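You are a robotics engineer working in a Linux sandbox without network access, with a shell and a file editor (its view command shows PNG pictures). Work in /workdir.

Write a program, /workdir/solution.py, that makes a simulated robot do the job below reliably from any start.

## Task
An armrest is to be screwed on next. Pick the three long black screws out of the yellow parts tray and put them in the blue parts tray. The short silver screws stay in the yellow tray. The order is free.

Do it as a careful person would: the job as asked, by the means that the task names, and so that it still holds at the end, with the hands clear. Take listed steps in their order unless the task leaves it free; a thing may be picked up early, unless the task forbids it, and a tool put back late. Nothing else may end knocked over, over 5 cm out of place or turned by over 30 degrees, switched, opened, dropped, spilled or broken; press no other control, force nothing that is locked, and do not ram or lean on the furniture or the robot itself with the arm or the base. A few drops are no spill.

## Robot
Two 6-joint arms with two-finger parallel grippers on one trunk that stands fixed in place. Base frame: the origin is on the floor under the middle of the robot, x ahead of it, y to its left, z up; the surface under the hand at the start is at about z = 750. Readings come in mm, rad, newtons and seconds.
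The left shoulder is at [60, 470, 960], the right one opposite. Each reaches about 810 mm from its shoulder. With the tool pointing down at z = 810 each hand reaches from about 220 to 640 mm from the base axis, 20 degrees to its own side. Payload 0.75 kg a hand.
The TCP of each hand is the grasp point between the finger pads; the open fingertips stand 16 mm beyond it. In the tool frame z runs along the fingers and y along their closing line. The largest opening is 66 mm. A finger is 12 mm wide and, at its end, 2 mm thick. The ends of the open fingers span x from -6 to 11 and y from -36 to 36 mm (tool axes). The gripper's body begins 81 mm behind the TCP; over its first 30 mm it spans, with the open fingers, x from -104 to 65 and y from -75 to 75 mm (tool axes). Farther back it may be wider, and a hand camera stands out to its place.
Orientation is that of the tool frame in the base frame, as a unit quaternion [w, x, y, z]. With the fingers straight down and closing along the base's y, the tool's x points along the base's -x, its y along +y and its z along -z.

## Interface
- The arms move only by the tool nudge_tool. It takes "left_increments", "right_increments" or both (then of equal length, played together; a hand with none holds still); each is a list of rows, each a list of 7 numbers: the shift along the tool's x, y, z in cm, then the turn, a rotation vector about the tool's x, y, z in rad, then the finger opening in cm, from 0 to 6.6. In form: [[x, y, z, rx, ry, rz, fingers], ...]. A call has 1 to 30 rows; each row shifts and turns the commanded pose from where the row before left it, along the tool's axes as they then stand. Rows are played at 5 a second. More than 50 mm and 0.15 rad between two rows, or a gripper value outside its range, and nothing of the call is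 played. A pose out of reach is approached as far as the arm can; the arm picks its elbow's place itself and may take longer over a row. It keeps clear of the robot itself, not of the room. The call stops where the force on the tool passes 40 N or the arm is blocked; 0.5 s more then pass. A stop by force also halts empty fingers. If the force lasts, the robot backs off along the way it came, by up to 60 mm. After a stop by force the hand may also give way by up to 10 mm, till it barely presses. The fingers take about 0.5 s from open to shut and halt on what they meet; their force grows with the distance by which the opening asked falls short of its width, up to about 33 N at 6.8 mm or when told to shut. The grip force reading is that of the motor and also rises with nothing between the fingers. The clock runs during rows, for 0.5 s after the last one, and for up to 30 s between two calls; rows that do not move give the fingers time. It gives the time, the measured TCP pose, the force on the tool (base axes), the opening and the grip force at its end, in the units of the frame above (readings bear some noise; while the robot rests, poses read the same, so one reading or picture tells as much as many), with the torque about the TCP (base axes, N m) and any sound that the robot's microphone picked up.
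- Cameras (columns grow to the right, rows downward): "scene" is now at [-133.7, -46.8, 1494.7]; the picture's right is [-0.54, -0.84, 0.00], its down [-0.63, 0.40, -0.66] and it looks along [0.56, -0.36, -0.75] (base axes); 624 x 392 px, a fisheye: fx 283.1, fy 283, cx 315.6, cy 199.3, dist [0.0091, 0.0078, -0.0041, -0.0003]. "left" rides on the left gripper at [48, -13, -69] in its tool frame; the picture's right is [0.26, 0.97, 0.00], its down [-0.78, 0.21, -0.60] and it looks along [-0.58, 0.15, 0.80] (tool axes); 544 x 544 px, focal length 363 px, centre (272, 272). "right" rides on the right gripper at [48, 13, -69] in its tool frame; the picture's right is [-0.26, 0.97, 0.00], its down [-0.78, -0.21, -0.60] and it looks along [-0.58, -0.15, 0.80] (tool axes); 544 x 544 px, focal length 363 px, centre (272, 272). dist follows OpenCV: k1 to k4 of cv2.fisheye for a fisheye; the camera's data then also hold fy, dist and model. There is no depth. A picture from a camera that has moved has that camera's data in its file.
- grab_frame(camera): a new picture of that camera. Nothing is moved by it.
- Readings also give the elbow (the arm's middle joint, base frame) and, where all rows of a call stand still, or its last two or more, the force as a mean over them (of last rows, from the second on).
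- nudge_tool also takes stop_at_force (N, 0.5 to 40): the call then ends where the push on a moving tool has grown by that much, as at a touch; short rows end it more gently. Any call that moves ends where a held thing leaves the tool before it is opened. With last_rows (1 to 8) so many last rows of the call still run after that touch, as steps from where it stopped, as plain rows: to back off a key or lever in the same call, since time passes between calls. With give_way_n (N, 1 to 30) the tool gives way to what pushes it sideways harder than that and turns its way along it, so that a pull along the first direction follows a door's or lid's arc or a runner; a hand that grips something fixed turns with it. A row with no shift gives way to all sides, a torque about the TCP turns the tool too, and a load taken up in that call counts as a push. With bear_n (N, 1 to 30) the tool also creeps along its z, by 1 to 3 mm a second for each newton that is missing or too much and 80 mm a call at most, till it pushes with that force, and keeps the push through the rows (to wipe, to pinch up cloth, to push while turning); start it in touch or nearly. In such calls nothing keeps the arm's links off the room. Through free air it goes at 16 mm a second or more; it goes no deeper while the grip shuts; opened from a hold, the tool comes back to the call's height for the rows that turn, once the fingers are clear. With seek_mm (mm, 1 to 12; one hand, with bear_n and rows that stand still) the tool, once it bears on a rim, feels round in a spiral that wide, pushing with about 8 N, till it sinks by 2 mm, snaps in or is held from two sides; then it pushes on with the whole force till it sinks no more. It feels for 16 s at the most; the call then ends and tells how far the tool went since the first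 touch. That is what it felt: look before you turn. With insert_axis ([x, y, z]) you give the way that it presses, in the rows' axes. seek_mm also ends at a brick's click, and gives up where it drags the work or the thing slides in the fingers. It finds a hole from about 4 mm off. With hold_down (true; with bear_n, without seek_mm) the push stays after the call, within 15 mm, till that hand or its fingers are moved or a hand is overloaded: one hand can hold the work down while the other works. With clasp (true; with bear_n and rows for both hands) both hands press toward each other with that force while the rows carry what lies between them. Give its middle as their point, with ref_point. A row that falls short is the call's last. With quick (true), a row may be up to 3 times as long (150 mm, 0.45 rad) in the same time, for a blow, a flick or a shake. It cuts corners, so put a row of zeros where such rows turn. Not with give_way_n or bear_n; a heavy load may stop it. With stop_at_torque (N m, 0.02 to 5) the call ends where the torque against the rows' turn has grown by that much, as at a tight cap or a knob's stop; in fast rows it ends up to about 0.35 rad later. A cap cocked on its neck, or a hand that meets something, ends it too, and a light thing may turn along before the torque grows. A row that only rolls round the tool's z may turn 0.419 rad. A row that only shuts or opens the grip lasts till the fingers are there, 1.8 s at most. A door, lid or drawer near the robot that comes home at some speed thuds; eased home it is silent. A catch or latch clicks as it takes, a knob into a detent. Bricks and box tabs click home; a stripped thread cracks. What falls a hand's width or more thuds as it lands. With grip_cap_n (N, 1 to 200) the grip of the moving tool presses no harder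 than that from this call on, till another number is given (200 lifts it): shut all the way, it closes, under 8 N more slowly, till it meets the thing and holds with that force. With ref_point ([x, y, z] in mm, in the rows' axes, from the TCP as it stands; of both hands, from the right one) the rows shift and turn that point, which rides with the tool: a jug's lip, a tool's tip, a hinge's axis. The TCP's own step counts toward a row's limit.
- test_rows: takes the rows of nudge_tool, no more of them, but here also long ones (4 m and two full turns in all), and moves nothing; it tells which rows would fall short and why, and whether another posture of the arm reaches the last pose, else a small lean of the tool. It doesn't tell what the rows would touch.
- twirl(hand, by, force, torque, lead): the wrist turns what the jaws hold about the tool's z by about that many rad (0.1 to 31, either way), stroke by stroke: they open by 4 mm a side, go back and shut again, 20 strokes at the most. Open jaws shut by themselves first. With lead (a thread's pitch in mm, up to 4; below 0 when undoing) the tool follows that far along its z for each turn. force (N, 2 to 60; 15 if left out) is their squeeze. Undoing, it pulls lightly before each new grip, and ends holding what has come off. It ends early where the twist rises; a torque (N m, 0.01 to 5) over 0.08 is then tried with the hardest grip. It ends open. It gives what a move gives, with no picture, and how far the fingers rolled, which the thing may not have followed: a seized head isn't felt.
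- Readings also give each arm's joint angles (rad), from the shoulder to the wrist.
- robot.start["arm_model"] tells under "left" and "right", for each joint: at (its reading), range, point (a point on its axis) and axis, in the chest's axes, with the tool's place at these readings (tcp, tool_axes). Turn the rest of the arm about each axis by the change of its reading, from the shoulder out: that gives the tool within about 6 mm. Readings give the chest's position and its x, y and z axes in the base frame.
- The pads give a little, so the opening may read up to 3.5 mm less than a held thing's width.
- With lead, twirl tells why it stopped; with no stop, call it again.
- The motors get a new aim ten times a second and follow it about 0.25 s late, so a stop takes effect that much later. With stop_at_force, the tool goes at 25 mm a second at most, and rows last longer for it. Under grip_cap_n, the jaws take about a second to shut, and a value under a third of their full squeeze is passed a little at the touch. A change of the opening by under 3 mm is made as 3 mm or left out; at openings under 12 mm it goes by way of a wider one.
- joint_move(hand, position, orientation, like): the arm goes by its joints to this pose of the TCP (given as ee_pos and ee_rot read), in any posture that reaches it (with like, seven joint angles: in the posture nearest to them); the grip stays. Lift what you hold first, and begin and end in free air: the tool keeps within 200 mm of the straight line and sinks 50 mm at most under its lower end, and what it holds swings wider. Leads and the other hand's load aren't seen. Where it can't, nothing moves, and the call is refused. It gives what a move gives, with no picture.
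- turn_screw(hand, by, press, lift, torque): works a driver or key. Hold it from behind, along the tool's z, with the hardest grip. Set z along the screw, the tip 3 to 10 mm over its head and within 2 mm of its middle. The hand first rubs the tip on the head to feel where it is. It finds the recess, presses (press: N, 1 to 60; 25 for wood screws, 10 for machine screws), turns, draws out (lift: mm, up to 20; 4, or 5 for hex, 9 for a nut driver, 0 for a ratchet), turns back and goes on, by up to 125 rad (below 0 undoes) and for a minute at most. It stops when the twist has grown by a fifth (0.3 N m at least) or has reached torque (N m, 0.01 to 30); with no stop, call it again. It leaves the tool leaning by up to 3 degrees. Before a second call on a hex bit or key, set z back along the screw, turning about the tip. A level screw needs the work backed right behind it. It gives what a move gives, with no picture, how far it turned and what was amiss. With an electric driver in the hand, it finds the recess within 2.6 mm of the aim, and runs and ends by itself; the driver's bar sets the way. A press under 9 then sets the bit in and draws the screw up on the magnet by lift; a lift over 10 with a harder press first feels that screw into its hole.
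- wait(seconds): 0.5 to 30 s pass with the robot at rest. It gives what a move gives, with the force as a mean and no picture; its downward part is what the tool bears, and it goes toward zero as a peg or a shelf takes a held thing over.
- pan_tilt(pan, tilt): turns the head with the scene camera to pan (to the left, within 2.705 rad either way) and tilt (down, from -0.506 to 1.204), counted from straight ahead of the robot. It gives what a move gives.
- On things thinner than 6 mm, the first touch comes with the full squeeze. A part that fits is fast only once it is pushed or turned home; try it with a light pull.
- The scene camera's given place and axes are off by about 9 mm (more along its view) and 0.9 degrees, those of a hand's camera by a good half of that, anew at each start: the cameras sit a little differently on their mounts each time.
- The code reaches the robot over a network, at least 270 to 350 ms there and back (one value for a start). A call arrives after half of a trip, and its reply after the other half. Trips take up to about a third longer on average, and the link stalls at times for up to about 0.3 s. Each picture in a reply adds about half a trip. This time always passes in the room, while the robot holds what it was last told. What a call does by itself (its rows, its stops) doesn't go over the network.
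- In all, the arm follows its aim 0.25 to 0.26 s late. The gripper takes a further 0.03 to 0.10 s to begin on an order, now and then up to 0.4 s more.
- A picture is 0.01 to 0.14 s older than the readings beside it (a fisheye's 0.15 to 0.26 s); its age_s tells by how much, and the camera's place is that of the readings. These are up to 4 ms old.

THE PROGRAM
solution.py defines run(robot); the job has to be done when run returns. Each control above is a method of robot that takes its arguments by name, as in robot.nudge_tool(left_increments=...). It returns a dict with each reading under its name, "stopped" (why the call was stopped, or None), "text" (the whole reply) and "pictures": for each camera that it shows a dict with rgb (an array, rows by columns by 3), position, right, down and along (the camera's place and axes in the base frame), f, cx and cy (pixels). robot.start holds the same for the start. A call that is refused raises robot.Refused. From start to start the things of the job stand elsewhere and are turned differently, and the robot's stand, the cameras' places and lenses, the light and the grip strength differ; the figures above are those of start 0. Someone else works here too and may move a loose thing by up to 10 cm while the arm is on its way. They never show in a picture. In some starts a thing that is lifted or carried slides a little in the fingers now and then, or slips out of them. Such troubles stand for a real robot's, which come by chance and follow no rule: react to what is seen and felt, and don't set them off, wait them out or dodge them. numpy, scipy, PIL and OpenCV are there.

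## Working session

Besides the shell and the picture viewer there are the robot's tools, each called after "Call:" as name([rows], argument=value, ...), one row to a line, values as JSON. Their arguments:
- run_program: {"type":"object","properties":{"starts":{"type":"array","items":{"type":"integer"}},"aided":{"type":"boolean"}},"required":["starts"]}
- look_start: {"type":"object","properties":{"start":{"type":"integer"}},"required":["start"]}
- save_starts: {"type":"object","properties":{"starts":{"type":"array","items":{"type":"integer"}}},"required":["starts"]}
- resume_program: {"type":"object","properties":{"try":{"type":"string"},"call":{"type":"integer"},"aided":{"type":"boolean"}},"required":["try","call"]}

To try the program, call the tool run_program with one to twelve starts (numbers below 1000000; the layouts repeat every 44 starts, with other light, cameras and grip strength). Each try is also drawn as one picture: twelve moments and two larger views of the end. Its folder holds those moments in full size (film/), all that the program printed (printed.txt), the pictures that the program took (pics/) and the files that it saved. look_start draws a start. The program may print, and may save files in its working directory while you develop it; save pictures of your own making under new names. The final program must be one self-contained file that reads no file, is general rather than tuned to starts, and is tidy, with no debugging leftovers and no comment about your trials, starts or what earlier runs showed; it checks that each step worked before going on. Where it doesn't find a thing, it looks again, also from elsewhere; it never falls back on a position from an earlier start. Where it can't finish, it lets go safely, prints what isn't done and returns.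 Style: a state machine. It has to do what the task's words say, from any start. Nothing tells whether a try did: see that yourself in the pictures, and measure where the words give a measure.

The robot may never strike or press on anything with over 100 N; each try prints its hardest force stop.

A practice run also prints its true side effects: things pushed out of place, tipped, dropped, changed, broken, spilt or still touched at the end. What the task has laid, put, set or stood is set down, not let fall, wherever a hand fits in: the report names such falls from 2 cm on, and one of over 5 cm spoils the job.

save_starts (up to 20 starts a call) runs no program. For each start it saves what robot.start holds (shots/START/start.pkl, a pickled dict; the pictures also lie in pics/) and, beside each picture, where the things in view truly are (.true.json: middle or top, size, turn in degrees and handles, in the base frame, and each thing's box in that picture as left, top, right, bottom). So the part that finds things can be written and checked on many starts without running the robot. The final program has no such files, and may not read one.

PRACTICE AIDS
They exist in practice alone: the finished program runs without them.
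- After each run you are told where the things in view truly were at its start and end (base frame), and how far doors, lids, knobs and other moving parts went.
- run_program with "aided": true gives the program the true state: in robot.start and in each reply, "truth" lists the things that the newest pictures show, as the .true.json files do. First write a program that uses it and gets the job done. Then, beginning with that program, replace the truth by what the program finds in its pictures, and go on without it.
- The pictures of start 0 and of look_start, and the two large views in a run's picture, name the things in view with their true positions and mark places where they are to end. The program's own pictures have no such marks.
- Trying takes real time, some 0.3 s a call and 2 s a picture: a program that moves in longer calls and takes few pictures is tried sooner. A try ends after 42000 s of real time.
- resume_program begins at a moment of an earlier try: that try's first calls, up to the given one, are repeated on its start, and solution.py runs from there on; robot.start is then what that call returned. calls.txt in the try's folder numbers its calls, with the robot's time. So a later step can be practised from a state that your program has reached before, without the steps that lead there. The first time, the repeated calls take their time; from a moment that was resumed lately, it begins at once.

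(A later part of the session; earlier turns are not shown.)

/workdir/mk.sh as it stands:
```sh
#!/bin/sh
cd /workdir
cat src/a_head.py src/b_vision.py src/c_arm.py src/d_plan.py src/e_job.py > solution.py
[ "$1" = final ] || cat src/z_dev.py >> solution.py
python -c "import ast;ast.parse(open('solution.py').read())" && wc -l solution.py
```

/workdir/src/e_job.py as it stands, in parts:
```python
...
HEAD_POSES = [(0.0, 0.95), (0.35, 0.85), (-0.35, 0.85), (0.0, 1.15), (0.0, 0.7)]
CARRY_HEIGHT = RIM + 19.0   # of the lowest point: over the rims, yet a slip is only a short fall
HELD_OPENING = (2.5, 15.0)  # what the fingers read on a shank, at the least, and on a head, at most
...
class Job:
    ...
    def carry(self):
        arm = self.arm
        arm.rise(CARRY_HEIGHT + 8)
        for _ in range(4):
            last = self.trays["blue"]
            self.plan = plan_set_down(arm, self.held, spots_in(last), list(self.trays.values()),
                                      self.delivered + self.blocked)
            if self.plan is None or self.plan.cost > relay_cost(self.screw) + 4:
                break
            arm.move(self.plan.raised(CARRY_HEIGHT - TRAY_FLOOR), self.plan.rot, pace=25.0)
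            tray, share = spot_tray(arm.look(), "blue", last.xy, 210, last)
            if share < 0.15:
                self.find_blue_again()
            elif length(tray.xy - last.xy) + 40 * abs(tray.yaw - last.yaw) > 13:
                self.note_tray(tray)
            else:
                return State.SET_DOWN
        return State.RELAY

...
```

```bash
cd /workdir && cat src/b_vision.py; cat src/z_dev.py
```

```text
# ---------------------------------------------------------------- seeing

GLARE = 250.0


def camera_pose(picture):
    axes = np.array([picture["right"], picture["down"], picture["along"]], float).T
    return np.array(picture["position"], float), Rotation.from_matrix(axes).as_matrix()


class View:
    """A picture, with the measures of colour that tell the trays from the wood."""

    def __init__(self, picture):
        self.picture = picture
        smooth = cv2.GaussianBlur(picture["rgb"].astype(np.float32), (0, 0), 0.8)
        red, green, blue = np.log(smooth + 10).transpose(2, 0, 1)
        self.value = smooth.max(axis=2)
        self.colours = {"yellow": green - blue, "blue": blue - red}
        self.shades = {"yellow": green, "blue": blue}
        self.covered = np.zeros(self.value.shape, bool)
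        self.darkness = -self.value / np.percentile(self.value, 85)
        self.lit = self.darkness < -0.3
        self.wood = {}

    def project(self, points):
        raise NotImplementedError

    def sample(self, image, points):
        """What an image of this view holds where the points show; zero outside the picture."""
        pixels = self.project(points).astype(np.float32)
        return cv2.remap(image.astype(np.float32), pixels[..., 0], pixels[..., 1], cv2.INTER_LINEAR)

    def measure_wood(self):
        warm = self.lit & ~self.covered & (self.colours["blue"] < np.median(self.colours["blue"]))
        return {name: float(np.median(image[warm])) for name, image in self.colours.items()}

    def wooden(self, points):
        """Which points show something as warm in colour as the bench, unlike the floor beyond it."""
        return self.sample(self.lit & (self.colours["blue"] < self.wood["blue"] + 0.2), points) > 0.9

    def tray_mask(self, colour):
        if colour == "yellow":
            least = max(self.wood[colour] + 0.25, 0.45)
        else:
            least = min(self.wood[colour] + 0.75, 0.3)
        return (self.colours[colour] > least) & self.lit & ~self.covered


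class SceneView(View):
    """A picture of the fisheye on the head."""

    def __init__(self, picture):
        super().__init__(picture)
        self.centre, self.axes = camera_pose(picture)
        self.covered = ~self.lit
        bench = level_grid([500, 0], 200, 5, BENCH)
        warm = self.sample(self.colours["blue"], bench) < -0.2
        warm &= self.sample(self.lit, bench) > 0.9
        self.wood = {name: float(np.median(self.sample(image, bench)[warm])) if warm.any() else 0.0
                     for name, image in self.colours.items()}

    def bare(self, points):
        """Which points show bare wood."""
        return np.all([np.abs(self.sample(self.colours[name], points) - self.wood[name]) < 0.15
                       for name in self.wood] + [self.sample(self.lit, points) > 0.9], axis=0)

    def project(self, points):
        picture = self.picture
        seen = (points - self.centre) @ self.axes
        angle = np.arctan2(np.linalg.norm(seen[..., :2], axis=-1), seen[..., 2])
        radius = angle * (1 + sum(k * angle ** (2 * i + 2) for i, k in enumerate(picture["dist"])))
        return (unit(seen[..., :2]) * radius[..., None] * [picture["f"], picture["fy"]]
                + [picture["cx"] - 0.5, picture["cy"] - 0.5])


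class HandView(View):
    """A picture of a hand camera.

    `fault` is what the arm's reading is wrong by: a tilt about x, a tilt about y and a height.
    The level place and heading of the fingertips are taken as read, so that whatever is found in
    the picture is found where this hand has to go to reach it.
    """

    def __init__(self, picture, arm):
        super().__init__(picture)
        self.read_tip, self.read_rot, self.opening = arm.read_tip, arm.read_rot, arm.opening
        self.camera_axes, self.wood = arm.camera_axes, arm.wood
        self.fault = arm.fault.copy()
        self.mount(arm.camera_place)

    def mount(self, camera_place):
        self.camera_place = camera_place
        covered = np.zeros(self.value.shape, np.uint8)
        for side in (-1, 1):
            for part in (finger(side, self.opening, (0, 55)), finger_root(side, self.opening)):
                fill_hull(covered, self.pinhole((part - camera_place) @ self.camera_axes))
        self.covered = grown(covered, 3)

    def keep_to(self, corners):
        """Count all that does not show through an opening as hidden."""
        opening = np.zeros(self.value.shape, np.uint8)
        fill_hull(opening, self.project(corners))
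        self.covered = self.covered | (opening == 0)

    def hand(self, fault=None):
        """The true place of the fingertips and the true tool axes."""
        fault = self.fault if fault is None else fault
        return self.read_tip + fault[2] * UP, turn([fault[0], fault[1], 0]) @ self.read_rot

    def camera(self, fault=None):
        tip, rot = self.hand(fault)
        return tip + rot @ self.camera_place, rot @ self.camera_axes

    @property
    def centre(self):
        return self.camera()[0]

    def pinhole(self, seen):
        picture = self.picture
        return (seen[..., :2] / np.maximum(seen[..., 2:], 5.0) * picture["f"]
                + [picture["cx"] - 0.5, picture["cy"] - 0.5])

    def project(self, points, fault=None):
        centre, axes = self.camera(fault)
        return self.pinhole((points - centre) @ axes)

    def scale_at(self, point):
        """How many pixels a millimetre takes up at a point."""
        centre, axes = self.camera()
        return self.picture["f"] / max((point - centre) @ axes[:, 2], 50.0)

    def on_level(self, pixel, z):
        """The point at height z that shows at a pixel; None if the pixel looks too near level."""
        picture = self.picture
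        centre, axes = self.camera()
        ray = unit(axes @ [pixel[0] + 0.5 - picture["cx"], pixel[1] + 0.5 - picture["cy"],
                           picture["f"]])
        return centre + ray * (z - centre[2]) / ray[2] if ray[2] < -0.25 else None

    def shows(self, pixels):
        """Which pixels lie within the picture and are not hidden by the fingers."""
        columns, rows = np.round(pixels).astype(int).T
        height, width = self.covered.shape
        inside = (columns > 1) & (columns < width - 2) & (rows > 1) & (rows < height - 2)
        return inside & ~self.covered[rows.clip(0, height - 1), columns.clip(0, width - 1)]


def grown(mask, pixels):
    return cv2.dilate(mask.astype(np.uint8), np.ones((2 * int(pixels) + 1,) * 2, np.uint8)) > 0


def fill_hull(image, pixels):
    hull = cv2.convexHull(np.round(np.clip(pixels, -9000, 9000) * 8).astype(np.int32))
    cv2.fillConvexPoly(image, hull, 1, shift=3)


def outline(parts, to_pixels, spacing):
    """Model points along the outline of some convex parts, with their outward normals in pixels."""
    hulls, found = [], []
    for corners in parts:
        pixels = to_pixels(corners)
        order = cv2.convexHull(pixels.astype(np.float32), returnPoints=False)[:, 0]
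        order = np.append(order, order[0])
        edges = np.diff(pixels[order], axis=0)
        run = np.append(0, np.cumsum(np.linalg.norm(edges, axis=1)))
        along = np.arange(spacing / 2, run[-1], max(spacing, run[-1] / 400))
        points = np.stack([np.interp(along, run, axis) for axis in corners[order].T], axis=1)
        normals = unit(edges[np.searchsorted(run, along) - 1] @ np.array([[0, -1], [1, 0]]))
        hulls.append(pixels[order].astype(np.float32))
        found.append((points, normals))
    for i, (points, normals) in enumerate(found):
        free = np.array([all(cv2.pointPolygonTest(hull, tuple(pixel), True) < -1.5
                             for j, hull in enumerate(hulls) if j != i)
                         for pixel in to_pixels(points).tolist()], bool)
        found[i] = points[free], normals[free]
    return np.vstack([points for points, _ in found]), np.vstack([normals for _, normals in found])


def fit_outline(parts, to_pixels, image, usable, guess, prior, spread, reaches, spacing=4.0,
                tolerance=1.3):
    """Fit a model's outline to the edges where `image` falls off outwards.

    to_pixels(parameters, points) draws the model and usable(points, pixels) tells which points
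    count. Each round looks for edges within one of `reaches` (pixels). Returns the parameters,
    the number of outline points in view and the share of them that lie on an edge.
    """
    best, in_view, misses = np.array(guess, float), 0, np.array([])
    for reach in reaches:
        points, normals = outline(parts, lambda p: to_pixels(best, p), spacing)
        pixels = to_pixels(best, points)
        keep = usable(points, pixels)
        points, normals, pixels, in_view = points[keep], normals[keep], pixels[keep], keep.sum()
        if in_view < 6:
            return best, in_view, 0.0
        steps = np.arange(-reach - 1, reach + 1.1, 0.5)
        line = pixels[:, None] + normals[:, None] * steps[:, None]
        profile = map_coordinates(image, [line[..., 1], line[..., 0]], order=1, mode="nearest")
        fall = -np.gradient(profile, axis=1)
        fall *= usable(np.repeat(points, len(steps), axis=0), line.reshape(-1, 2)).reshape(fall.shape)
        peak = fall[:, 1:-1].argmax(axis=1) + 1
        before, at, after = (fall[np.arange(in_view), peak + k] for k in (-1, 0, 1))
        shift = np.clip(0.5 * (before - after) / np.minimum(before - 2 * at + after, -1e-6), -1, 1)
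        edges = pixels + normals * (steps[peak] + 0.5 * shift)[:, None]
        clear = at > 0.012

        def residuals(parameters):
            off = ((edges - to_pixels(parameters, points)) * normals).sum(axis=1)[clear]
            softness = max(0.8, reach / 4)
            robust = np.sign(off) * np.sqrt(np.log1p((off / softness) ** 2))
            return np.concatenate([robust, (parameters - prior) / spread])

        best = least_squares(residuals, best, x_scale=spread, max_nfev=12).x
        misses = ((edges - to_pixels(best, points)) * normals).sum(axis=1)[clear]
    return best, in_view, float((np.abs(misses) < tolerance).sum() / in_view)


def find_camera_place(view):
    """Where the camera truly sits on the hand, from the fingertips in its picture, or None."""
    span, nominal = 30.0, view.camera_place
    parts = [finger(side, view.opening, (0, span)) for side in (-1, 1)]

    def to_pixels(place, points):
        return view.pinhole((points - place) @ view.camera_axes)

    def usable(points, pixels):
        return (points[:, 2] > 1 - span) & (np.abs(pixels - 272) < 268).all(axis=1)

    fits = [fit_outline(parts, to_pixels, view.darkness, usable, nominal + offset, nominal,
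                        np.full(3, 8.0), (30, 15, 6, 3))
            for offset in ([0, 0, 0], [0, 0, -8], [0, 0, 8], [7, 0, 0], [-7, 0, 0])]
    place, _, share = max(fits, key=lambda fit: fit[2])
    return place if share > 0.7 else None


def spot_tray(view, colour, middle, half_size, last=None):
    """The best rough place for a tray around `middle`, and the share of it seen in its colour."""
    step = 3.0
    grid, mask = level_grid(middle, half_size, step, RIM - 2), view.tray_mask(colour)
    coloured = view.sample(mask, grid)
    other = view.sample(view.lit & ~view.covered & ~mask & (view.value < GLARE), grid)
    window = level_grid([0, 0], 108, step, 0)
    best = None
    for yaw in np.arange(-90, 90, 5) * np.pi / 180 + (last.yaw if last else 0):
        outside = Tray(colour, np.zeros(2), yaw).outside_by(window)
        body = (outside < 0) / np.count_nonzero(outside < 0)
        halo = ((outside > 6) & (outside < 30)) / np.count_nonzero(outside < 0)
        seen, bare, spilt = (cv2.filter2D(image, -1, kernel, borderType=cv2.BORDER_CONSTANT)
                             for image, kernel in ((coloured, body), (other, body), (coloured, halo)))
        score = seen - 0.5 * bare - 0.5 * spilt
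        if last:
            score -= 0.0003 * np.linalg.norm(grid[..., :2] - last.xy, axis=-1)
            score -= 0.04 * abs(yaw - last.yaw)
        cell = np.unravel_index(score.argmax(), score.shape)
        if best is None or score[cell] > best[0]:
            best = score[cell], Tray(colour, grid[cell][:2], yaw), float(seen[cell])
    return best[1:]


def fit_tray(view, tray):
    """Fit the rim of a tray that shows nearly whole. Returns it with the reading's fault, or None."""
    def to_pixels(parameters, points):
        return view.project(placed(points, *parameters[:3], BENCH), parameters[3:])

    def usable(_, pixels):
        return view.shows(pixels)

    colour = view.colours[tray.colour]
    prior = np.array([*tray.xy, tray.yaw, *view.fault])
    spread = np.array([20, 20, 0.15, 0.04, 0.04, 8])
    rough, _, _ = fit_outline([TRAY_TOP], to_pixels, colour, usable, prior, prior, spread,
                              (40, 26, 16, 10), spacing=6.0)
    fine, in_view, share = fit_outline([TRAY_TOP], to_pixels,
                                       colour + 0.7 * view.shades[tray.colour], usable,
                                       rough, prior, spread, (8, 4, 2), spacing=6.0)
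    rim = to_pixels(fine, TRAY_TOP).astype(np.float32)
    if 6.0 * in_view < 0.6 * cv2.arcLength(rim, True) or share < 0.65:
        return None
    mask = view.tray_mask(tray.colour)
    body = np.zeros(mask.shape, np.uint8)
    fill_hull(body, to_pixels(fine, TRAY_BODY))
    if (mask & (body > 0)).sum() < 0.85 * (mask & grown(body, 30)).sum() + 1:
        return None
    return Tray(tray.colour, fine[:2], fine[2]), fine[3:]


def dark_patches(view, around):
    """How much darker than its ground each pixel is, for things of a screw's width near a place."""
    size = int(16 * view.scale_at(np.append(around, BENCH))) | 1
    ground = cv2.morphologyEx(view.value, cv2.MORPH_CLOSE,
                              cv2.getStructuringElement(cv2.MORPH_ELLIPSE, (size, size)))
    return np.clip((0.7 - (view.value + 2) / (ground + 2)) / 0.25, 0, 1) * ~view.covered


def find_black_screws(view, trays, around, radius):
    """The black screws that lie within `radius` of a place."""
    dark = dark_patches(view, around)
    count, labels, boxes, middles = cv2.connectedComponentsWithStats((dark > 0.5).astype(np.uint8))
    screws = []
    for label in range(1, count):
        spot = view.on_level(middles[label], TRAY_FLOOR + SHANK_HEIGHT)
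        if spot is None or length(spot[:2] - around) > radius:
            continue
        scale = view.scale_at(spot)
        if not 45 < boxes[label, cv2.CC_STAT_AREA] / scale ** 2 < 900:
            continue
        left = grown(labels == label, 2) * dark
        while left.sum() / scale ** 2 > 45:
            guess = Screw(spot[:2], 0.0, floor_under(spot, trays))
            screw = match_screw(view, left, guess, np.arange(24) * np.pi / 12)
            if screw is None or not stands_out(view, screw):
                break
            left = left * ~grown(screw_shape(view, screw, dark.shape), 2)
            if all(length(screw.xy - other.xy) > 5 for other in screws):
                screws.append(screw)
    return screws


def track_screw(view, last, trays):
    """A known screw in a close view, where a wall or a finger may hide much of it; or None."""
    for tray in trays:
        if tray.holds(last.xy):
            view.keep_to(tray.mouth(2.0))
    screw = match_screw(view, dark_patches(view, last.xy), last, np.linspace(-0.3, 0.3, 5))
    return screw if screw and length(screw.xy - last.xy) < 16 else None


def find_silver_screws(view, tray, black):
    """The other small, sharp things in a tray. Each is given twice, crosswise, for want of a heading."""
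    grid = level_grid(tray.xy, 80, 1.0, TRAY_FLOOR + 4)
    colour = view.sample(view.colours[tray.colour], grid)
    inside = tray.outside_by(grid) < -11
    detail = np.abs(colour - cv2.GaussianBlur(colour, (0, 0), 1.5)) / np.median(colour[inside])
    inside &= ~grown(view.sample(view.covered, grid) > 0, 4)
    for screw in black:
        inside &= length(grid[..., :2] - screw.placed(2 * SCREW_AXIS)[:2]) > 17
    detail = cv2.GaussianBlur(detail, (0, 0), 2.5) * inside
    sharp = detail > max(0.09, 0.6 * detail.max())
    middles = cv2.connectedComponentsWithStats(sharp.astype(np.uint8))[3][1:]
    return [Screw(grid[0, 0, :2] + middle, yaw, TRAY_FLOOR)
            for middle in middles for yaw in (0, np.pi / 2)]


def screw_shape(view, screw, size, origin=(0, 0)):
    shape = np.zeros(size, np.uint8)
    for part in SCREW_PARTS:
        fill_hull(shape, view.project(screw.placed(part)) - origin)
    return shape > 0


def match_screw(view, dark, guess, turns):
    """The lying screw near `guess`, turned by one of `turns`, that best explains what is dark."""
    middle = guess.placed(SHANK_HEIGHT * UP)
    anchor, scale = view.project(middle), view.scale_at(middle)
    half, margin = int(24 * scale), int(44 * scale)
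    column, row = np.round(anchor).astype(int)
    if not (0 <= row < dark.shape[0] and 0 <= column < dark.shape[1]):
        return None
    window = np.s_[max(row - margin, 0):row + margin, max(column - margin, 0):column + margin]
    patch, known = dark[window].astype(np.float32), (~view.covered[window]).astype(np.float32)
    rows, columns = np.mgrid[:dark.shape[0], :dark.shape[1]][(slice(None), *window)]
    away = np.hypot(rows - row, columns - column) / scale
    best = (0.0,)
    for yaw in guess.yaw + turns:
        shape = screw_shape(view, replace(guess, yaw=yaw), (2 * half + 1,) * 2, anchor - half)
        body, halo = (part / np.float32(shape.sum())
                      for part in (shape, grown(shape, 1.75 * scale) & ~shape))
        filled, visible, spilt = (cv2.filter2D(image, -1, kernel, borderType=cv2.BORDER_CONSTANT)
                                  for image, kernel in ((patch, body), (known, body), (patch, halo)))
        score = filled - 0.7 * (visible - filled) - 0.4 * spilt - (away / 35) ** 2
        cell = np.unravel_index(score.argmax(), score.shape)
        if score[cell] > best[0]:
            best = score[cell], yaw, (columns[cell], rows[cell])
    middle = view.on_level(best[2], middle[2]) if best[0] > 0.15 else None
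    if middle is None:
        return None
    screw, share = fit_screw(view, Screw(middle[:2], best[1], guess.floor))
    shape = screw_shape(view, screw, dark.shape)
    seen = shape & ~view.covered
    if share < 0.45 or seen.sum() < 0.25 * shape.sum() + 1 or dark[seen].mean() < 0.6:
        return None
    return screw


def stands_out(view, screw):
    """Whether most of a screw shows, with much lighter ground around it, unlike a shadow or a slot."""
    shape = screw_shape(view, screw, view.value.shape)
    scale = view.scale_at(np.append(screw.xy, screw.floor))
    seen = shape & ~view.covered
    around = grown(shape, 3.5 * scale) & ~grown(shape, 1.75 * scale) & ~view.covered
    lighter = view.value[around] + 4 > 1.9 * (np.median(view.value[seen]) + 4)
    return seen.sum() > 0.55 * shape.sum() and lighter.sum() > 0.65 * around.sum()


def on_bench(view, screw):
    """Whether a screw lies on the wood and has two ends, unlike the shadow along a tray's foot."""
    stretches = np.add.outer([-18.5, 0.0, 22.5], np.linspace(-3.5, 3.5, 8))
    line = screw.placed(SHANK_HEIGHT * UP + stretches[..., None] * SCREW_AXIS)
    before, own, beyond = np.median(view.sample(view.value, line), axis=1) + 4
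    return (screw.floor == BENCH and min(before, beyond) > 2.2 * own
            and view.wooden(level_grid(screw.xy, 24, 3, BENCH)).mean() > 0.3)


def fit_screw(view, screw):
    """Fit a screw's outline near `screw`. Returns it with the share of its outline on edges."""
    def to_pixels(parameters, points):
        return view.project(placed(points, *parameters, screw.floor))

    prior = np.array([*screw.xy, screw.yaw])
    fit, _, share = fit_outline(SCREW_PARTS, to_pixels, view.darkness,
                                lambda _, pixels: view.shows(pixels), prior, prior,
                                np.array([5, 5, 0.15]), (7, 4, 3), spacing=2.5, tolerance=2.0)
    return Screw(fit[:2], fit[2], screw.floor), share




# ================================================================ DEV ONLY
import pickle as _pk, time as _tm, traceback as _tb
np.set_printoptions(linewidth=200, suppress=True, precision=1)
import builtins as _bi
def print(*a):
    with open("dbg.txt", "a") as f: _bi.print(*a, file=f)
    if str(a[0]).startswith(("RESULT", "Setback", "Not done", "Traceback")): _bi.print(*a)
_L = {"views": [], "moves": [], "ims": [], "state": ""}
def _wrap(owner, name, after):
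    old = getattr(owner, name) if not isinstance(owner, dict) else owner[name]
    def new(*a, **k):
        r = old(*a, **k); after(r, *a, **k); return r
    if isinstance(owner, dict): owner[name] = new
    else: setattr(owner, name, new)
def _desc(arm, p):
    return (f"cost {p.cost:.1f} tip {p.tip} lean {np.degrees(np.arccos(min(1,-p.rot[2,2]))):.0f} side {np.degrees(np.arcsin(p.rot[2,1])):.0f} "
            f"D {arm.chain.stretch(p.tip,p.rot):.0f} roll {arm.chain.joints(p.tip,p.rot)[5]:.1f} open {p.opening:.0f} " + (lambda j: (lambda x, al: f"s {(p.tip-[*x.xy,x.floor+4.7])@al:.0f} askew {np.degrees(np.arcsin(p.rot[:,1]@al)):.0f} gap {finger_gap(p.tip[None],p.rot[None],p.opening,j.trays.values(),p.tip)[0]:.0f}")(j.screw, turn(j.screw.yaw*UP)@SCREW_AXIS))(_L["job"]))
def _st(name):
    old = getattr(Job, name)
    def new(self):
        _L["state"] = name
        print(f"== {name} {self.arm.hand} t={_L.get('t',0):.0f}", _desc(self.arm, self.plan) if name in ("approach", "set_down") else "")
        return old(self)
    setattr(Job, name, new)
for _s in State: _st(_s.name.lower())
def _moved(r, self, tip, rot, opening=None, pace=40, press=0):
    touching = press
    e = self.tip - tip; u = unit((tip - self.chain.shoulder) * [1, 1, 0])
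    _L["moves"].append((self.hand, tip, rot, self.tip, self.rot, self.lag, touching))
    print(f"   mv z{tip[2]:.0f} D{self.chain.stretch(tip,rot):.0f} err(r,t,z) {np.array([e@u, np.cross(u,e)[2], e[2]])} rot {np.degrees(length(turn_between(rot,self.rot))):.1f} lag{self.lag[1]*1000:.0f} F{_L.get('F')}" + (" TOUCH" if touching else ""))
_wrap(Arm, "move", _moved)
_wrap(Arm, "grip", lambda r, self, o, sway=0: print(f"   grip {o} -> {self.opening} sway {sway:.1f} z {self.tip[2]:.1f} F{_L.get('F')}"))
def _read(r, self, reply):
    _L["t"] = reply.get("time_s", 0); _L["F"] = np.round(reply[self.hand + "_ft_force"]).astype(int)
    if reply.get("stopped") or "out of reach" in reply.get("text", ""): print("   STOP", reply.get("stopped") or reply["text"][max(0, reply["text"].find("out of reach") - 100):][:250].replace("\n", " "))
_wrap(Arm, "read", _read)
def _looked(v, a):
    job = _L["job"]
    _L["views"].append(dict(picture=v.picture, read_tip=v.read_tip, read_rot=v.read_rot, opening=v.opening, camera_axes=v.camera_axes, camera_place=v.camera_place,
                            wood=v.wood, fault=v.fault, before=(dict(job.trays), v.fault.copy()), trays=dict(job.trays), state=_L["state"], subject=None, ok=False, screws=[], silver=[], hand=a.hand,
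                            screw=job.screw, plan=vars(job.plan) if job.plan else None, holding=a.holding))
    _L["ims"].append((v, _L["views"][-1]["trays"], _L["views"][-1]))
    print(f"   look#{len(_L['views'])-1}")
_wrap(Arm, "look", _looked)
def _fitted(r, view, tray):
    rec = _L["views"][-1]; rec["subject"] = tray.colour
    if r:
        rec["trays"][tray.colour], rec["fault"], rec["ok"] = r[0], r[1], True
        print(f"      fit {tray.colour} {r[0].xy} {np.degrees(r[0].yaw):.1f} tilt {np.degrees(r[1][:2])} dz {r[1][2]:.1f}")
    else: print(f"      fit {tray.colour} FAILED")
_wrap(globals(), "fit_tray", _fitted)
def _spotted(r, view, colour, middle, half, last=None):
    print(f"      spot {colour} {r[0].xy} {np.degrees(r[0].yaw):.0f} share {r[1]:.2f}", f"off {length(r[0].xy-last.xy):.0f} {np.degrees(r[0].yaw-last.yaw):.0f}" if last else "")
_wrap(globals(), "spot_tray", _spotted)
def _found(r, view, *a):
    _L["views"][-1]["screws"] = r
    print("      screws", *(f"{s.xy} {np.degrees(wrapped(s.yaw)):.0f}" for s in r))
_wrap(globals(), "find_black_screws", _found)
def _silver(r, *a):
    _L["views"][-1]["silver"] = r; print("      silver", *(s.xy for s in r[::2]))
_wrap(globals(), "find_silver_screws", _silver)
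_wrap(Job, "off_plan", lambda r, self: print("   OFFSET", (self.plan.tip - self.arm.tip) @ self.arm.rot))
def _tracked(r, view, last, trays):
    _L["views"][-1]["screws"] = [r] if r else []
    print("      track", f"{r.xy - last.xy} {np.degrees(wrapped(r.yaw - last.yaw)):.0f}" if r else "LOST")
_wrap(globals(), "track_screw", _tracked)
_wrap(Job, "best_grasp", lambda r, self, arm, screws: print(f"      option {arm.hand} {r[0]:.1f}"))
_wrap(Arm, "note_touch", lambda r, self, e: print(f"   early {e:.1f} bias {self.height_bias:.1f}"))
_wrap(globals(), "find_camera_place", lambda r, v: print("   camera", None if r is None else r - v.camera_place))
def _draw(v, trays, rec, i):
    im = v.picture["rgb"][..., ::-1].copy()
    cv2.drawContours(im, cv2.findContours(v.covered.astype(np.uint8), cv2.RETR_LIST, cv2.CHAIN_APPROX_NONE)[0], -1, (255, 255, 0))
    for t in trays.values():
        P = placed(TRAY_TOP, *t.xy, t.yaw, BENCH)
        if ((P - v.centre) @ v.camera()[1][:, 2]).min() > 10:
            cv2.polylines(im, [np.clip(v.project(P) * 8, -1e5, 1e5).astype(np.int32)], True, (0, 0, 255) if rec["ok"] else (255, 0, 255), 1, cv2.LINE_AA, 3)
    for s in rec["screws"]:
        for p in SCREW_PARTS: cv2.polylines(im, [cv2.convexHull((v.project(s.placed(p)) * 8).astype(np.int32))], True, (0, 255, 0), 1, cv2.LINE_AA, 3)
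    for s in rec["silver"][::2]: cv2.circle(im, tuple(int(c) for c in v.project(np.append(s.xy, 758))), 14, (255, 0, 0), 2)
    im = im[:360]; cv2.putText(im, f"{i} {rec['hand'][0]} {rec['state']}", (5, 350), 0, 1.0, (255, 255, 255), 2)
    return im
_move = Arm.move
def _slippy(self, tip, rot, opening=None, pace=40.0, press=0.0):
    rng = _L.get("rng")
    if rng is not None and self.holding and _L["state"] == "carry" and pace == 25.0 and _L["slips"] < 2 and length(tip - self.tip) > 80 and rng.random() < 0.7:
        _L["slips"] += 1
        part = rng.uniform(0, 0.85)
        _move(self, self.tip + part * (tip - self.tip), self.rot @ turn(part * turn_between(self.rot, rot)), pace=25.0)
        print(f"   INJECT at {self.tip}", *(f"{t.colour} {t.outside_by(self.tip):.0f}" for t in _L["job"].trays.values()))
        self.play([self.aim] * 4, [18.0] * 4); self.play([self.aim] * 5, [0.0] * 5)
    _move(self, tip, rot, opening, pace, press)
Arm.move = _slippy
def run(robot):
    _L["rng"] = np.random.default_rng(int(abs(robot.start["left_ee_pos"][0]) * 10 + robot.start["pictures"]["scene"]["rgb"][100, 100, 0])) if "truth" in robot.start else None
    _L["slips"] = 0
    job = _L["job"] = Job(robot)
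    try: job.run()
    except Exception: print(_tb.format_exc())
    print("RESULT done", job.done, "setbacks", job.setbacks, "t", _L.get("t"))
    ims = [_draw(*x, i) for i, x in enumerate(_L["ims"])]
    for k in range(0, len(ims), 30):
        part = ims[k:k + 30]
        while len(part) % 6: part.append(part[0] * 0)
        cv2.imwrite(f"ov{k//30}.jpg", cv2.resize(np.vstack([np.hstack(part[i:i + 6]) for i in range(0, len(part), 6)]), None, fx=.5, fy=.5, interpolation=cv2.INTER_AREA))
    def plain(x):
        if isinstance(x, (Tray, Screw)): return (type(x).__name__, vars(x))
        if isinstance(x, dict): return {k: plain(v) for k, v in x.items()}
        if isinstance(x, (list, tuple)): return [plain(v) for v in x]
        return x
    _pk.dump(plain({"views": _L["views"], "moves": _L["moves"], "scene": job.scene.picture if job.scene else None}), open("log.pkl", "wb"))
    for k in ("views", "moves", "ims"): _L[k].clear()
```

```bash
cd /workdir && sed -i 's/^CARRY_HEIGHT = RIM + 19.0 /CARRY_HEIGHT = RIM + 16.0 /; s/arm.rise(CARRY_HEIGHT + 8)/arm.rise(CARRY_HEIGHT + 6)/' src/e_job.py && grep -n CARRY_HEIGHT src/*.py && ./mk.sh && cat gs.sh drift.py ends.py
```

```text
src/e_job.py:4:CARRY_HEIGHT = RIM + 16.0   # of the lowest point: over the rims, yet a slip is only a short fall
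src/e_job.py:288:        arm.rise(CARRY_HEIGHT + 6)
src/e_job.py:295:            arm.move(self.plan.raised(CARRY_HEIGHT - TRAY_FLOOR), self.plan.rot, pace=25.0)
src/e_job.py:318:        arm.rise(CARRY_HEIGHT + 6)
src/e_job.py:319:        arm.move(self.plan.raised(CARRY_HEIGHT - BENCH), self.plan.rot, pace=25.0)
1512 solution.py
#!/bin/sh
# grasp summary of runs
for r in "$@"; do echo "$r $(grep RESULT $r/dbg.txt)"; awk '/== approach/{a=$3" c"$6; sub(/.*lean/,"l"); a=a" "$0; o=""} /early/{o=o" e"$2} /OFFSET/{x=$0; sub(/.*OFFSET/,"",x); o=o x} /grip 0.0/{print "  ",a,"|",o,"->",$4; a="regrip"; o=""} /Setback|STOP|FAILED|Trace|LOST|INJECT/{print "    !",substr($0,1,110)}' $r/dbg.txt | sed 's/  */ /g; s/True//g; s/side /b/; s/l /l/; s/roll [-0-9.]* //; s/open /o/; s/askew /a/; s/gap /g/; s/D /D/; s/ s / s/'; done
# per run: how far each tray's fit moves between surveys by the same hand
import sys,glob,re
exec(open('rp.py').read())
for run in sorted(sum((glob.glob(a) for a in sys.argv[1:]),[]),key=lambda r:[int(x) for x in re.findall(r'\d+',r)]):
    L=load(run);out=[]
    for c in('yellow','blue'):
        m=0
        for h in('left','right'):
            P=[r['trays'][c] for r in L['views'] if r['ok'] and r['subject']==c and r['hand']==h]
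            if P: m=max(m,max(length(p.xy-P[0].xy) for p in P))
        out.append(f'{m:.0f}')
    print(run.split('start')[1]+':'+'/'.join(out),end='  ')
print()
# last two hand pictures (blue count, yellow confirm) of each try
import sys,glob,cv2,numpy as np,re
ims=[]
for run in sorted(sum((glob.glob(a) for a in sys.argv[1:]),[]),key=lambda r:[int(x) for x in re.findall(r'\d+',r)]):
    P=[p for p in sorted(glob.glob(run+'/pics/*.png')+glob.glob(run+'/pics/*.jpg')) if 'scene' not in p][-2:]
    im=np.hstack([cv2.resize(cv2.imread(p)[:380,40:500],(253,209),interpolation=cv2.INTER_AREA) for p in P])
    cv2.putText(im,run.split('start')[1],(3,200),0,.7,(0,0,255),2);ims.append(im)
while len(ims)%3: ims.append(ims[0]*0)
cv2.imwrite('a.png',np.vstack([np.hstack(ims[i:i+3]) for i in range(0,len(ims),3)]))
```

Call:
run_program(starts=[500,501,502,503,504,505,506,507,508,509,510,511])

```text
start 500: the program ran to its end; ended at 190 s after 74 calls; force stops 0; side effects: none; picture: runs/016_start500/film.png
truly, at the start (base frame, mm): long screw middle [460.0, -3.0, 759.0], turned -108.0 degrees; parts tray middle [286.0, -88.0, 763.0], turned 177.0 degrees; long screw middle [430.0, -34.0, 759.0], turned -61.0 degrees; parts tray middle [475.0, -48.0, 763.0], turned -45.0 degrees
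truly, at the end (base frame, mm): long screw middle [301.0, -106.0, 759.0], turned -3.0 degrees; parts tray middle [284.0, -90.0, 763.0], turned 176.0 degrees; long screw middle [252.0, -65.0, 759.0], turned -107.0 degrees; long screw middle [272.0, -92.0, 759.0], turned 135.0 degrees; short screw middle [492.0, -75.0, 759.0], turned -112.0 degrees
truly, parts that move: spares drawer slides from 0 (shut) to 360 (open) mm: 0 at the start, 0 to 0 on the way, 0 at the end
RESULT done True setbacks 0 t 190.0

start 501: the program ran to its end; ended at 541 s after 210 calls; force stops 0; side effects: none; picture: runs/016_start501/film.png
truly, at the start (base frame, mm): long screw middle [547.0, 84.0, 759.0], turned -108.0 degrees; parts tray middle [418.0, -155.0, 763.0], turned -158.0 degrees; long screw middle [517.0, 53.0, 759.0], turned -61.0 degrees; long screw middle [569.0, 48.0, 759.0], turned -14.0 degrees; parts tray middle [562.0, 39.0, 763.0], turned -45.0 degrees; short screw middle [579.0, 3.0, 759.0], turned -138.0 degrees; short screw middle [604.0, 25.0, 759.0], turned 175.0 degrees
truly, at the end (base frame, mm): parts tray middle [441.0, -169.0, 763.0], turned -133.0 degrees; fifth twin wheel of the base middle [744.0, -507.0, 863.0], turned to -0.0 degrees (shut 0.0, open 360.0); fifth swivel hood of the base middle [740.0, -502.0, 845.0], turned to -0.0 degrees (shut 0.0, open 360.0)
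truly, parts that move: spares drawer slides from 0 (shut) to 360 (open) mm: 0 at the start, 0 to 0 on the way, 0 at the end; third swivel hood of the base turns from 0 (shut) to 360 (open) degrees: -0 at the start, -0 to -0 on the way, -0 at the end; third twin wheel of the base turns from 0 (shut) to 360 (open) degrees: 0 at the start, 0 to 0 on the way, 0 at the end; fifth swivel hood of the base turns from 0 (shut) to 360 (open) degrees: -0 at the start, -0 to -0 on the way, -0 at the end; fifth twin wheel of the base turns from 0 (shut) to 360 (open) degrees: -0 at the start, -0 to -0 on the way, -0 at the end; fourth swivel hood of the base turns from 0 (shut) to 360 (open) degrees: -0 at the start, -0 to -0 on the way, -0 at the end; fourth twin wheel of the base turns from 0 (shut) to 360 (open) degrees: 0 at the start, 0 to 0 on the way, 0 at the end
Setback: the screw does not reach the floor.
Setback: a black screw is nowhere to be seen.
Setback: a black screw is nowhere to be seen.
Setback: a black screw is nowhere to be seen.
Not done: 2 of the 3 black screws are known to be in the blue tray.
RESULT done False setbacks 28 t 541.0

start 502: the program ran to its end; ended at 168 s after 70 calls; force stops 0; side effects: none; picture: runs/016_start502/film.png
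truly, at the start (base frame, mm): long screw middle [443.0, 125.0, 759.0], turned -108.0 degrees; parts tray middle [344.0, -103.0, 763.0], turned -158.0 degrees; long screw middle [413.0, 94.0, 759.0], turned -61.0 degrees; long screw middle [465.0, 89.0, 759.0], turned -14.0 degrees; short screw middle [475.0, 43.0, 759.0], turned -138.0 degrees; parts tray middle [458.0, 79.0, 763.0], turned -45.0 degrees; short screw middle [500.0, 65.0, 759.0], turned 175.0 degrees
truly, at the end (base frame, mm): parts tray middle [343.0, -101.0, 763.0], turned -158.0 degrees; parts tray middle [461.0, 83.0, 763.0], turned -44.0 degrees
truly, parts that move: spares drawer slides from 0 (shut) to 360 (open) mm: 0 at the start, 0 to 0 on the way, 0 at the end
RESULT done True setbacks 0 t 168.0

start 503: the program ran to its end; ended at 200 s after 80 calls; force stops 0; side effects: none; picture: runs/016_start503/film.png
truly, at the start (base frame, mm): parts tray middle [407.0, -97.0, 763.0], turned 76.0 degrees; long screw middle [516.0, -9.0, 759.0], turned -61.0 degrees; parts tray middle [561.0, -23.0, 763.0], turned -45.0 degrees
truly, at the end (base frame, mm): long screw middle [399.0, -75.0, 759.0], turned -94.0 degrees; parts tray middle [408.0, -96.0, 763.0], turned 76.0 degrees; long screw middle [376.0, -127.0, 759.0], turned -44.0 degrees; long screw middle [413.0, -100.0, 759.0], turned 102.0 degrees
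truly, parts that move: spares drawer slides from 0 (shut) to 360 (open) mm: 0 at the start, 0 to 0 on the way, 0 at the end; third swivel hood of the base turns from 0 (shut) to 360 (open) degrees: -0 at the start, -0 to -0 on the way, -0 at the end; third twin wheel of the base turns from 0 (shut) to 360 (open) degrees: 0 at the start, 0 to 0 on the way, 0 at the end
RESULT done True setbacks 0 t 200.3

start 504: the program ran to its end; ended at 157 s after 68 calls; force stops 0; side effects: none; picture: runs/016_start504/film.png
truly, at the start (base frame, mm): long screw middle [519.0, 119.0, 759.0], turned -108.0 degrees; parts tray middle [416.0, -31.0, 763.0], turned -92.0 degrees; parts tray middle [534.0, 74.0, 763.0], turned -45.0 degrees
truly, at the end (base frame, mm): parts tray middle [416.0, -31.0, 763.0], turned -93.0 degrees; long screw middle [419.0, -15.0, 759.0], turned -43.0 degrees
truly, parts that move: spares drawer slides from 0 (shut) to 360 (open) mm: 0 at the start, 0 to 0 on the way, 0 at the end; third swivel hood of the base turns from 0 (shut) to 360 (open) degrees: -0 at the start, -0 to -0 on the way, -0 at the end
RESULT done True setbacks 0 t 156.6

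start 505: the program ran to its end; ended at 330 s after 139 calls; force stops 0; side effects: none; picture: runs/016_start505/film.png
truly, at the start (base frame, mm): long screw middle [559.0, 80.0, 759.0], turned -108.0 degrees; parts tray middle [487.0, -134.0, 763.0], turned -151.0 degrees; long screw middle [528.0, 49.0, 759.0], turned -61.0 degrees; long screw middle [580.0, 44.0, 759.0], turned -14.0 degrees; short screw middle [590.0, -1.0, 759.0], turned -138.0 degrees; parts tray middle [573.0, 35.0, 763.0], turned -45.0 degrees; short screw middle [616.0, 21.0, 759.0], turned 175.0 degrees
truly, at the end (base frame, mm): long screw middle [521.0, -106.0, 759.0], turned -8.0 degrees; parts tray middle [496.0, -139.0, 763.0], turned -148.0 degrees
truly, parts that move: spares drawer slides from 0 (shut) to 360 (open) mm: 0 at the start, 0 to 0 on the way, 0 at the end; third swivel hood of the base turns from 0 (shut) to 360 (open) degrees: -0 at the start, -0 to -0 on the way, -0 at the end
RESULT done True setbacks 0 t 329.6

start 506: the program ran to its end; ended at 183 s after 74 calls; force stops 0; side effects: none; picture: runs/016_start506/film.png
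truly, at the start (base frame, mm): long screw middle [584.0, -16.0, 759.0], turned -108.0 degrees; parts tray middle [354.0, -103.0, 763.0], turned 5.0 degrees; short screw middle [616.0, -98.0, 759.0], turned -138.0 degrees; parts tray middle [599.0, -61.0, 763.0], turned -45.0 degrees; short screw middle [641.0, -75.0, 759.0], turned 175.0 degrees
truly, at the end (base frame, mm): long screw middle [339.0, -102.0, 759.0], turned -101.0 degrees; parts tray middle [352.0, -102.0, 763.0], turned 6.0 degrees; long screw middle [310.0, -124.0, 759.0], turned 159.0 degrees; long screw middle [376.0, -106.0, 759.0], turned 20.0 degrees
truly, parts that move: spares drawer slides from 0 (shut) to 360 (open) mm: 0 at the start, 0 to 0 on the way, 0 at the end; fifth swivel hood of the base turns from 0 (shut) to 360 (open) degrees: -0 at the start, -0 to -0 on the way, -0 at the end; fifth twin wheel of the base turns from 0 (shut) to 360 (open) degrees: -0 at the start, -0 to -0 on the way, -0 at the end; third swivel hood of the base turns from 0 (shut) to 360 (open) degrees: -0 at the start, -0 to -0 on the way, -0 at the end; third twin wheel of the base turns from 0 (shut) to 360 (open) degrees: 0 at the start, 0 to 0 on the way, 0 at the end; fourth swivel hood of the base turns from 0 (shut) to 360 (open) degrees: -0 at the start, -0 to -0 on the way, -0 at the end
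Setback: the screw slipped out of the fingers.
RESULT done True setbacks 1 t 183.2

start 507: the program ran to its end; ended at 177 s after 68 calls; force stops 0; side effects: none; picture: runs/016_start507/film.png
truly, at the start (base frame, mm): long screw middle [660.0, 197.0, 759.0], turned -108.0 degrees; parts tray middle [469.0, -98.0, 763.0], turned -113.0 degrees; long screw middle [630.0, 166.0, 759.0], turned -61.0 degrees; long screw middle [681.0, 161.0, 759.0], turned -14.0 degrees
truly, at the end (base frame, mm): parts tray middle [474.0, -95.0, 763.0], turned -113.0 degrees
truly, parts that move: spares drawer slides from 0 (shut) to 360 (open) mm: 0 at the start, 0 to 0 on the way, 0 at the end; third swivel hood of the base turns from 0 (shut) to 360 (open) degrees: -0 at the start, -0 to -0 on the way, -0 at the end; third twin wheel of the base turns from 0 (shut) to 360 (open) degrees: 0 at the start, 0 to 0 on the way, 0 at the end; fourth swivel hood of the base turns from 0 (shut) to 360 (open) degrees: -0 at the start, -0 to -0 on the way, -0 at the end; fourth twin wheel of the base turns from 0 (shut) to 360 (open) degrees: 0 at the start, 0 to 0 on the way, 0 at the end
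RESULT done True setbacks 0 t 176.9

start 508: the program ran to its end; ended at 164 s after 72 calls; force stops 0; side effects: none; picture: runs/016_start508/film.png
truly, at the start (base frame, mm): long screw middle [473.0, 24.0, 759.0], turned -108.0 degrees; parts tray middle [352.0, -160.0, 763.0], turned -131.0 degrees; long screw middle [443.0, -7.0, 759.0], turned -61.0 degrees; long screw middle [495.0, -12.0, 759.0], turned -14.0 degrees; parts tray middle [488.0, -21.0, 763.0], turned -45.0 degrees; short screw middle [530.0, -35.0, 759.0], turned 175.0 degrees; short screw middle [505.0, -57.0, 759.0], turned -138.0 degrees
truly, at the end (base frame, mm): long screw middle [366.0, -150.0, 759.0], turned 22.0 degrees; parts tray middle [352.0, -159.0, 763.0], turned -131.0 degrees; long screw middle [327.0, -158.0, 759.0], turned -131.0 degrees; long screw middle [345.0, -181.0, 759.0], turned 94.0 degrees
truly, parts that move: spares drawer slides from 0 (shut) to 360 (open) mm: 0 at the start, 0 to 0 on the way, 0 at the end; third swivel hood of the base turns from 0 (shut) to 360 (open) degrees: -0 at the start, -0 to -0 on the way, -0 at the end
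RESULT done True setbacks 0 t 163.9

start 509: the program ran to its end; ended at 175 s after 73 calls; force stops 0; side effects: none; picture: runs/016_start509/film.png
truly, at the start (base frame, mm): long screw middle [461.0, -2.0, 759.0], turned -108.0 degrees; parts tray middle [330.0, -86.0, 763.0], turned 115.0 degrees; long screw middle [431.0, -33.0, 759.0], turned -61.0 degrees; parts tray middle [476.0, -47.0, 763.0], turned -45.0 degrees; short screw middle [493.0, -84.0, 759.0], turned -138.0 degrees; short screw middle [518.0, -61.0, 759.0], turned 175.0 degrees
truly, at the end (base frame, mm): long screw middle [347.0, -118.0, 759.0], turned 163.0 degrees; parts tray middle [329.0, -86.0, 763.0], turned 115.0 degrees; long screw middle [303.0, -77.0, 759.0], turned -19.0 degrees; long screw middle [329.0, -88.0, 759.0], turned -6.0 degrees; short screw middle [490.0, -78.0, 759.0], turned -138.0 degrees
truly, parts that move: spares drawer slides from 0 (shut) to 360 (open) mm: 0 at the start, 0 to 0 on the way, 0 at the end
RESULT done True setbacks 0 t 174.4

start 510: the program ran to its end; ended at 174 s after 76 calls; force stops 2, the hardest at 40 N; side effects: none; picture: runs/016_start510/film.png
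truly, at the start (base frame, mm): parts tray middle [410.0, 48.0, 763.0], turned 63.0 degrees; long screw middle [594.0, 131.0, 759.0], turned -61.0 degrees; long screw middle [646.0, 126.0, 759.0], turned -14.0 degrees; parts tray middle [639.0, 116.0, 763.0], turned -45.0 degrees; short screw middle [656.0, 80.0, 759.0], turned -138.0 degrees; short screw middle [681.0, 102.0, 759.0], turned 175.0 degrees
truly, at the end (base frame, mm): parts tray middle [411.0, 48.0, 763.0], turned 63.0 degrees
truly, parts that move: spares drawer slides from 0 (shut) to 360 (open) mm: 0 at the start, 0 to 0 on the way, 0 at the end; third swivel hood of the base turns from 0 (shut) to 360 (open) degrees: -0 at the start, -0 to -0 on the way, -0 at the end; third twin wheel of the base turns from 0 (shut) to 360 (open) degrees: 0 at the start, 0 to 0 on the way, 0 at the end; fourth swivel hood of the base turns from 0 (shut) to 360 (open) degrees: -0 at the start, -0 to -0 on the way, -0 at the end; fourth twin wheel of the base turns from 0 (shut) to 360 (open) degrees: 0 at the start, 0 to 0 on the way, 0 at the end
RESULT done True setbacks 0 t 174.1

start 511: the program ran to its end; ended at 158 s after 69 calls; force stops 0; side effects: none; picture: runs/016_start511/film.png
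truly, at the start (base frame, mm): long screw middle [579.0, 116.0, 759.0], turned -108.0 degrees; parts tray middle [380.0, -12.0, 763.0], turned 137.0 degrees; long screw middle [549.0, 85.0, 759.0], turned -61.0 degrees; long screw middle [601.0, 80.0, 759.0], turned -14.0 degrees; parts tray middle [594.0, 71.0, 763.0], turned -45.0 degrees; short screw middle [636.0, 57.0, 759.0], turned 175.0 degrees
truly, at the end (base frame, mm): long screw middle [362.0, 5.0, 759.0], turned -49.0 degrees; parts tray middle [380.0, -11.0, 763.0], turned 136.0 degrees; long screw middle [389.0, 7.0, 759.0], turned -170.0 degrees; long screw middle [397.0, -28.0, 759.0], turned 88.0 degrees
truly, parts that move: spares drawer slides from 0 (shut) to 360 (open) mm: 0 at the start, 0 to 0 on the way, 0 at the end; third swivel hood of the base turns from 0 (shut) to 360 (open) degrees: -0 at the start, -0 to -0 on the way, -0 at the end; third twin wheel of the base turns from 0 (shut) to 360 (open) degrees: 0 at the start, 0 to 0 on the way, 0 at the end; fourth swivel hood of the base turns from 0 (shut) to 360 (open) degrees: -0 at the start, -0 to -0 on the way, -0 at the end; fourth twin wheel of the base turns from 0 (shut) to 360 (open) degrees: 0 at the start, 0 to 0 on the way, 0 at the end
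RESULT done True setbacks 0 t 157.7
```

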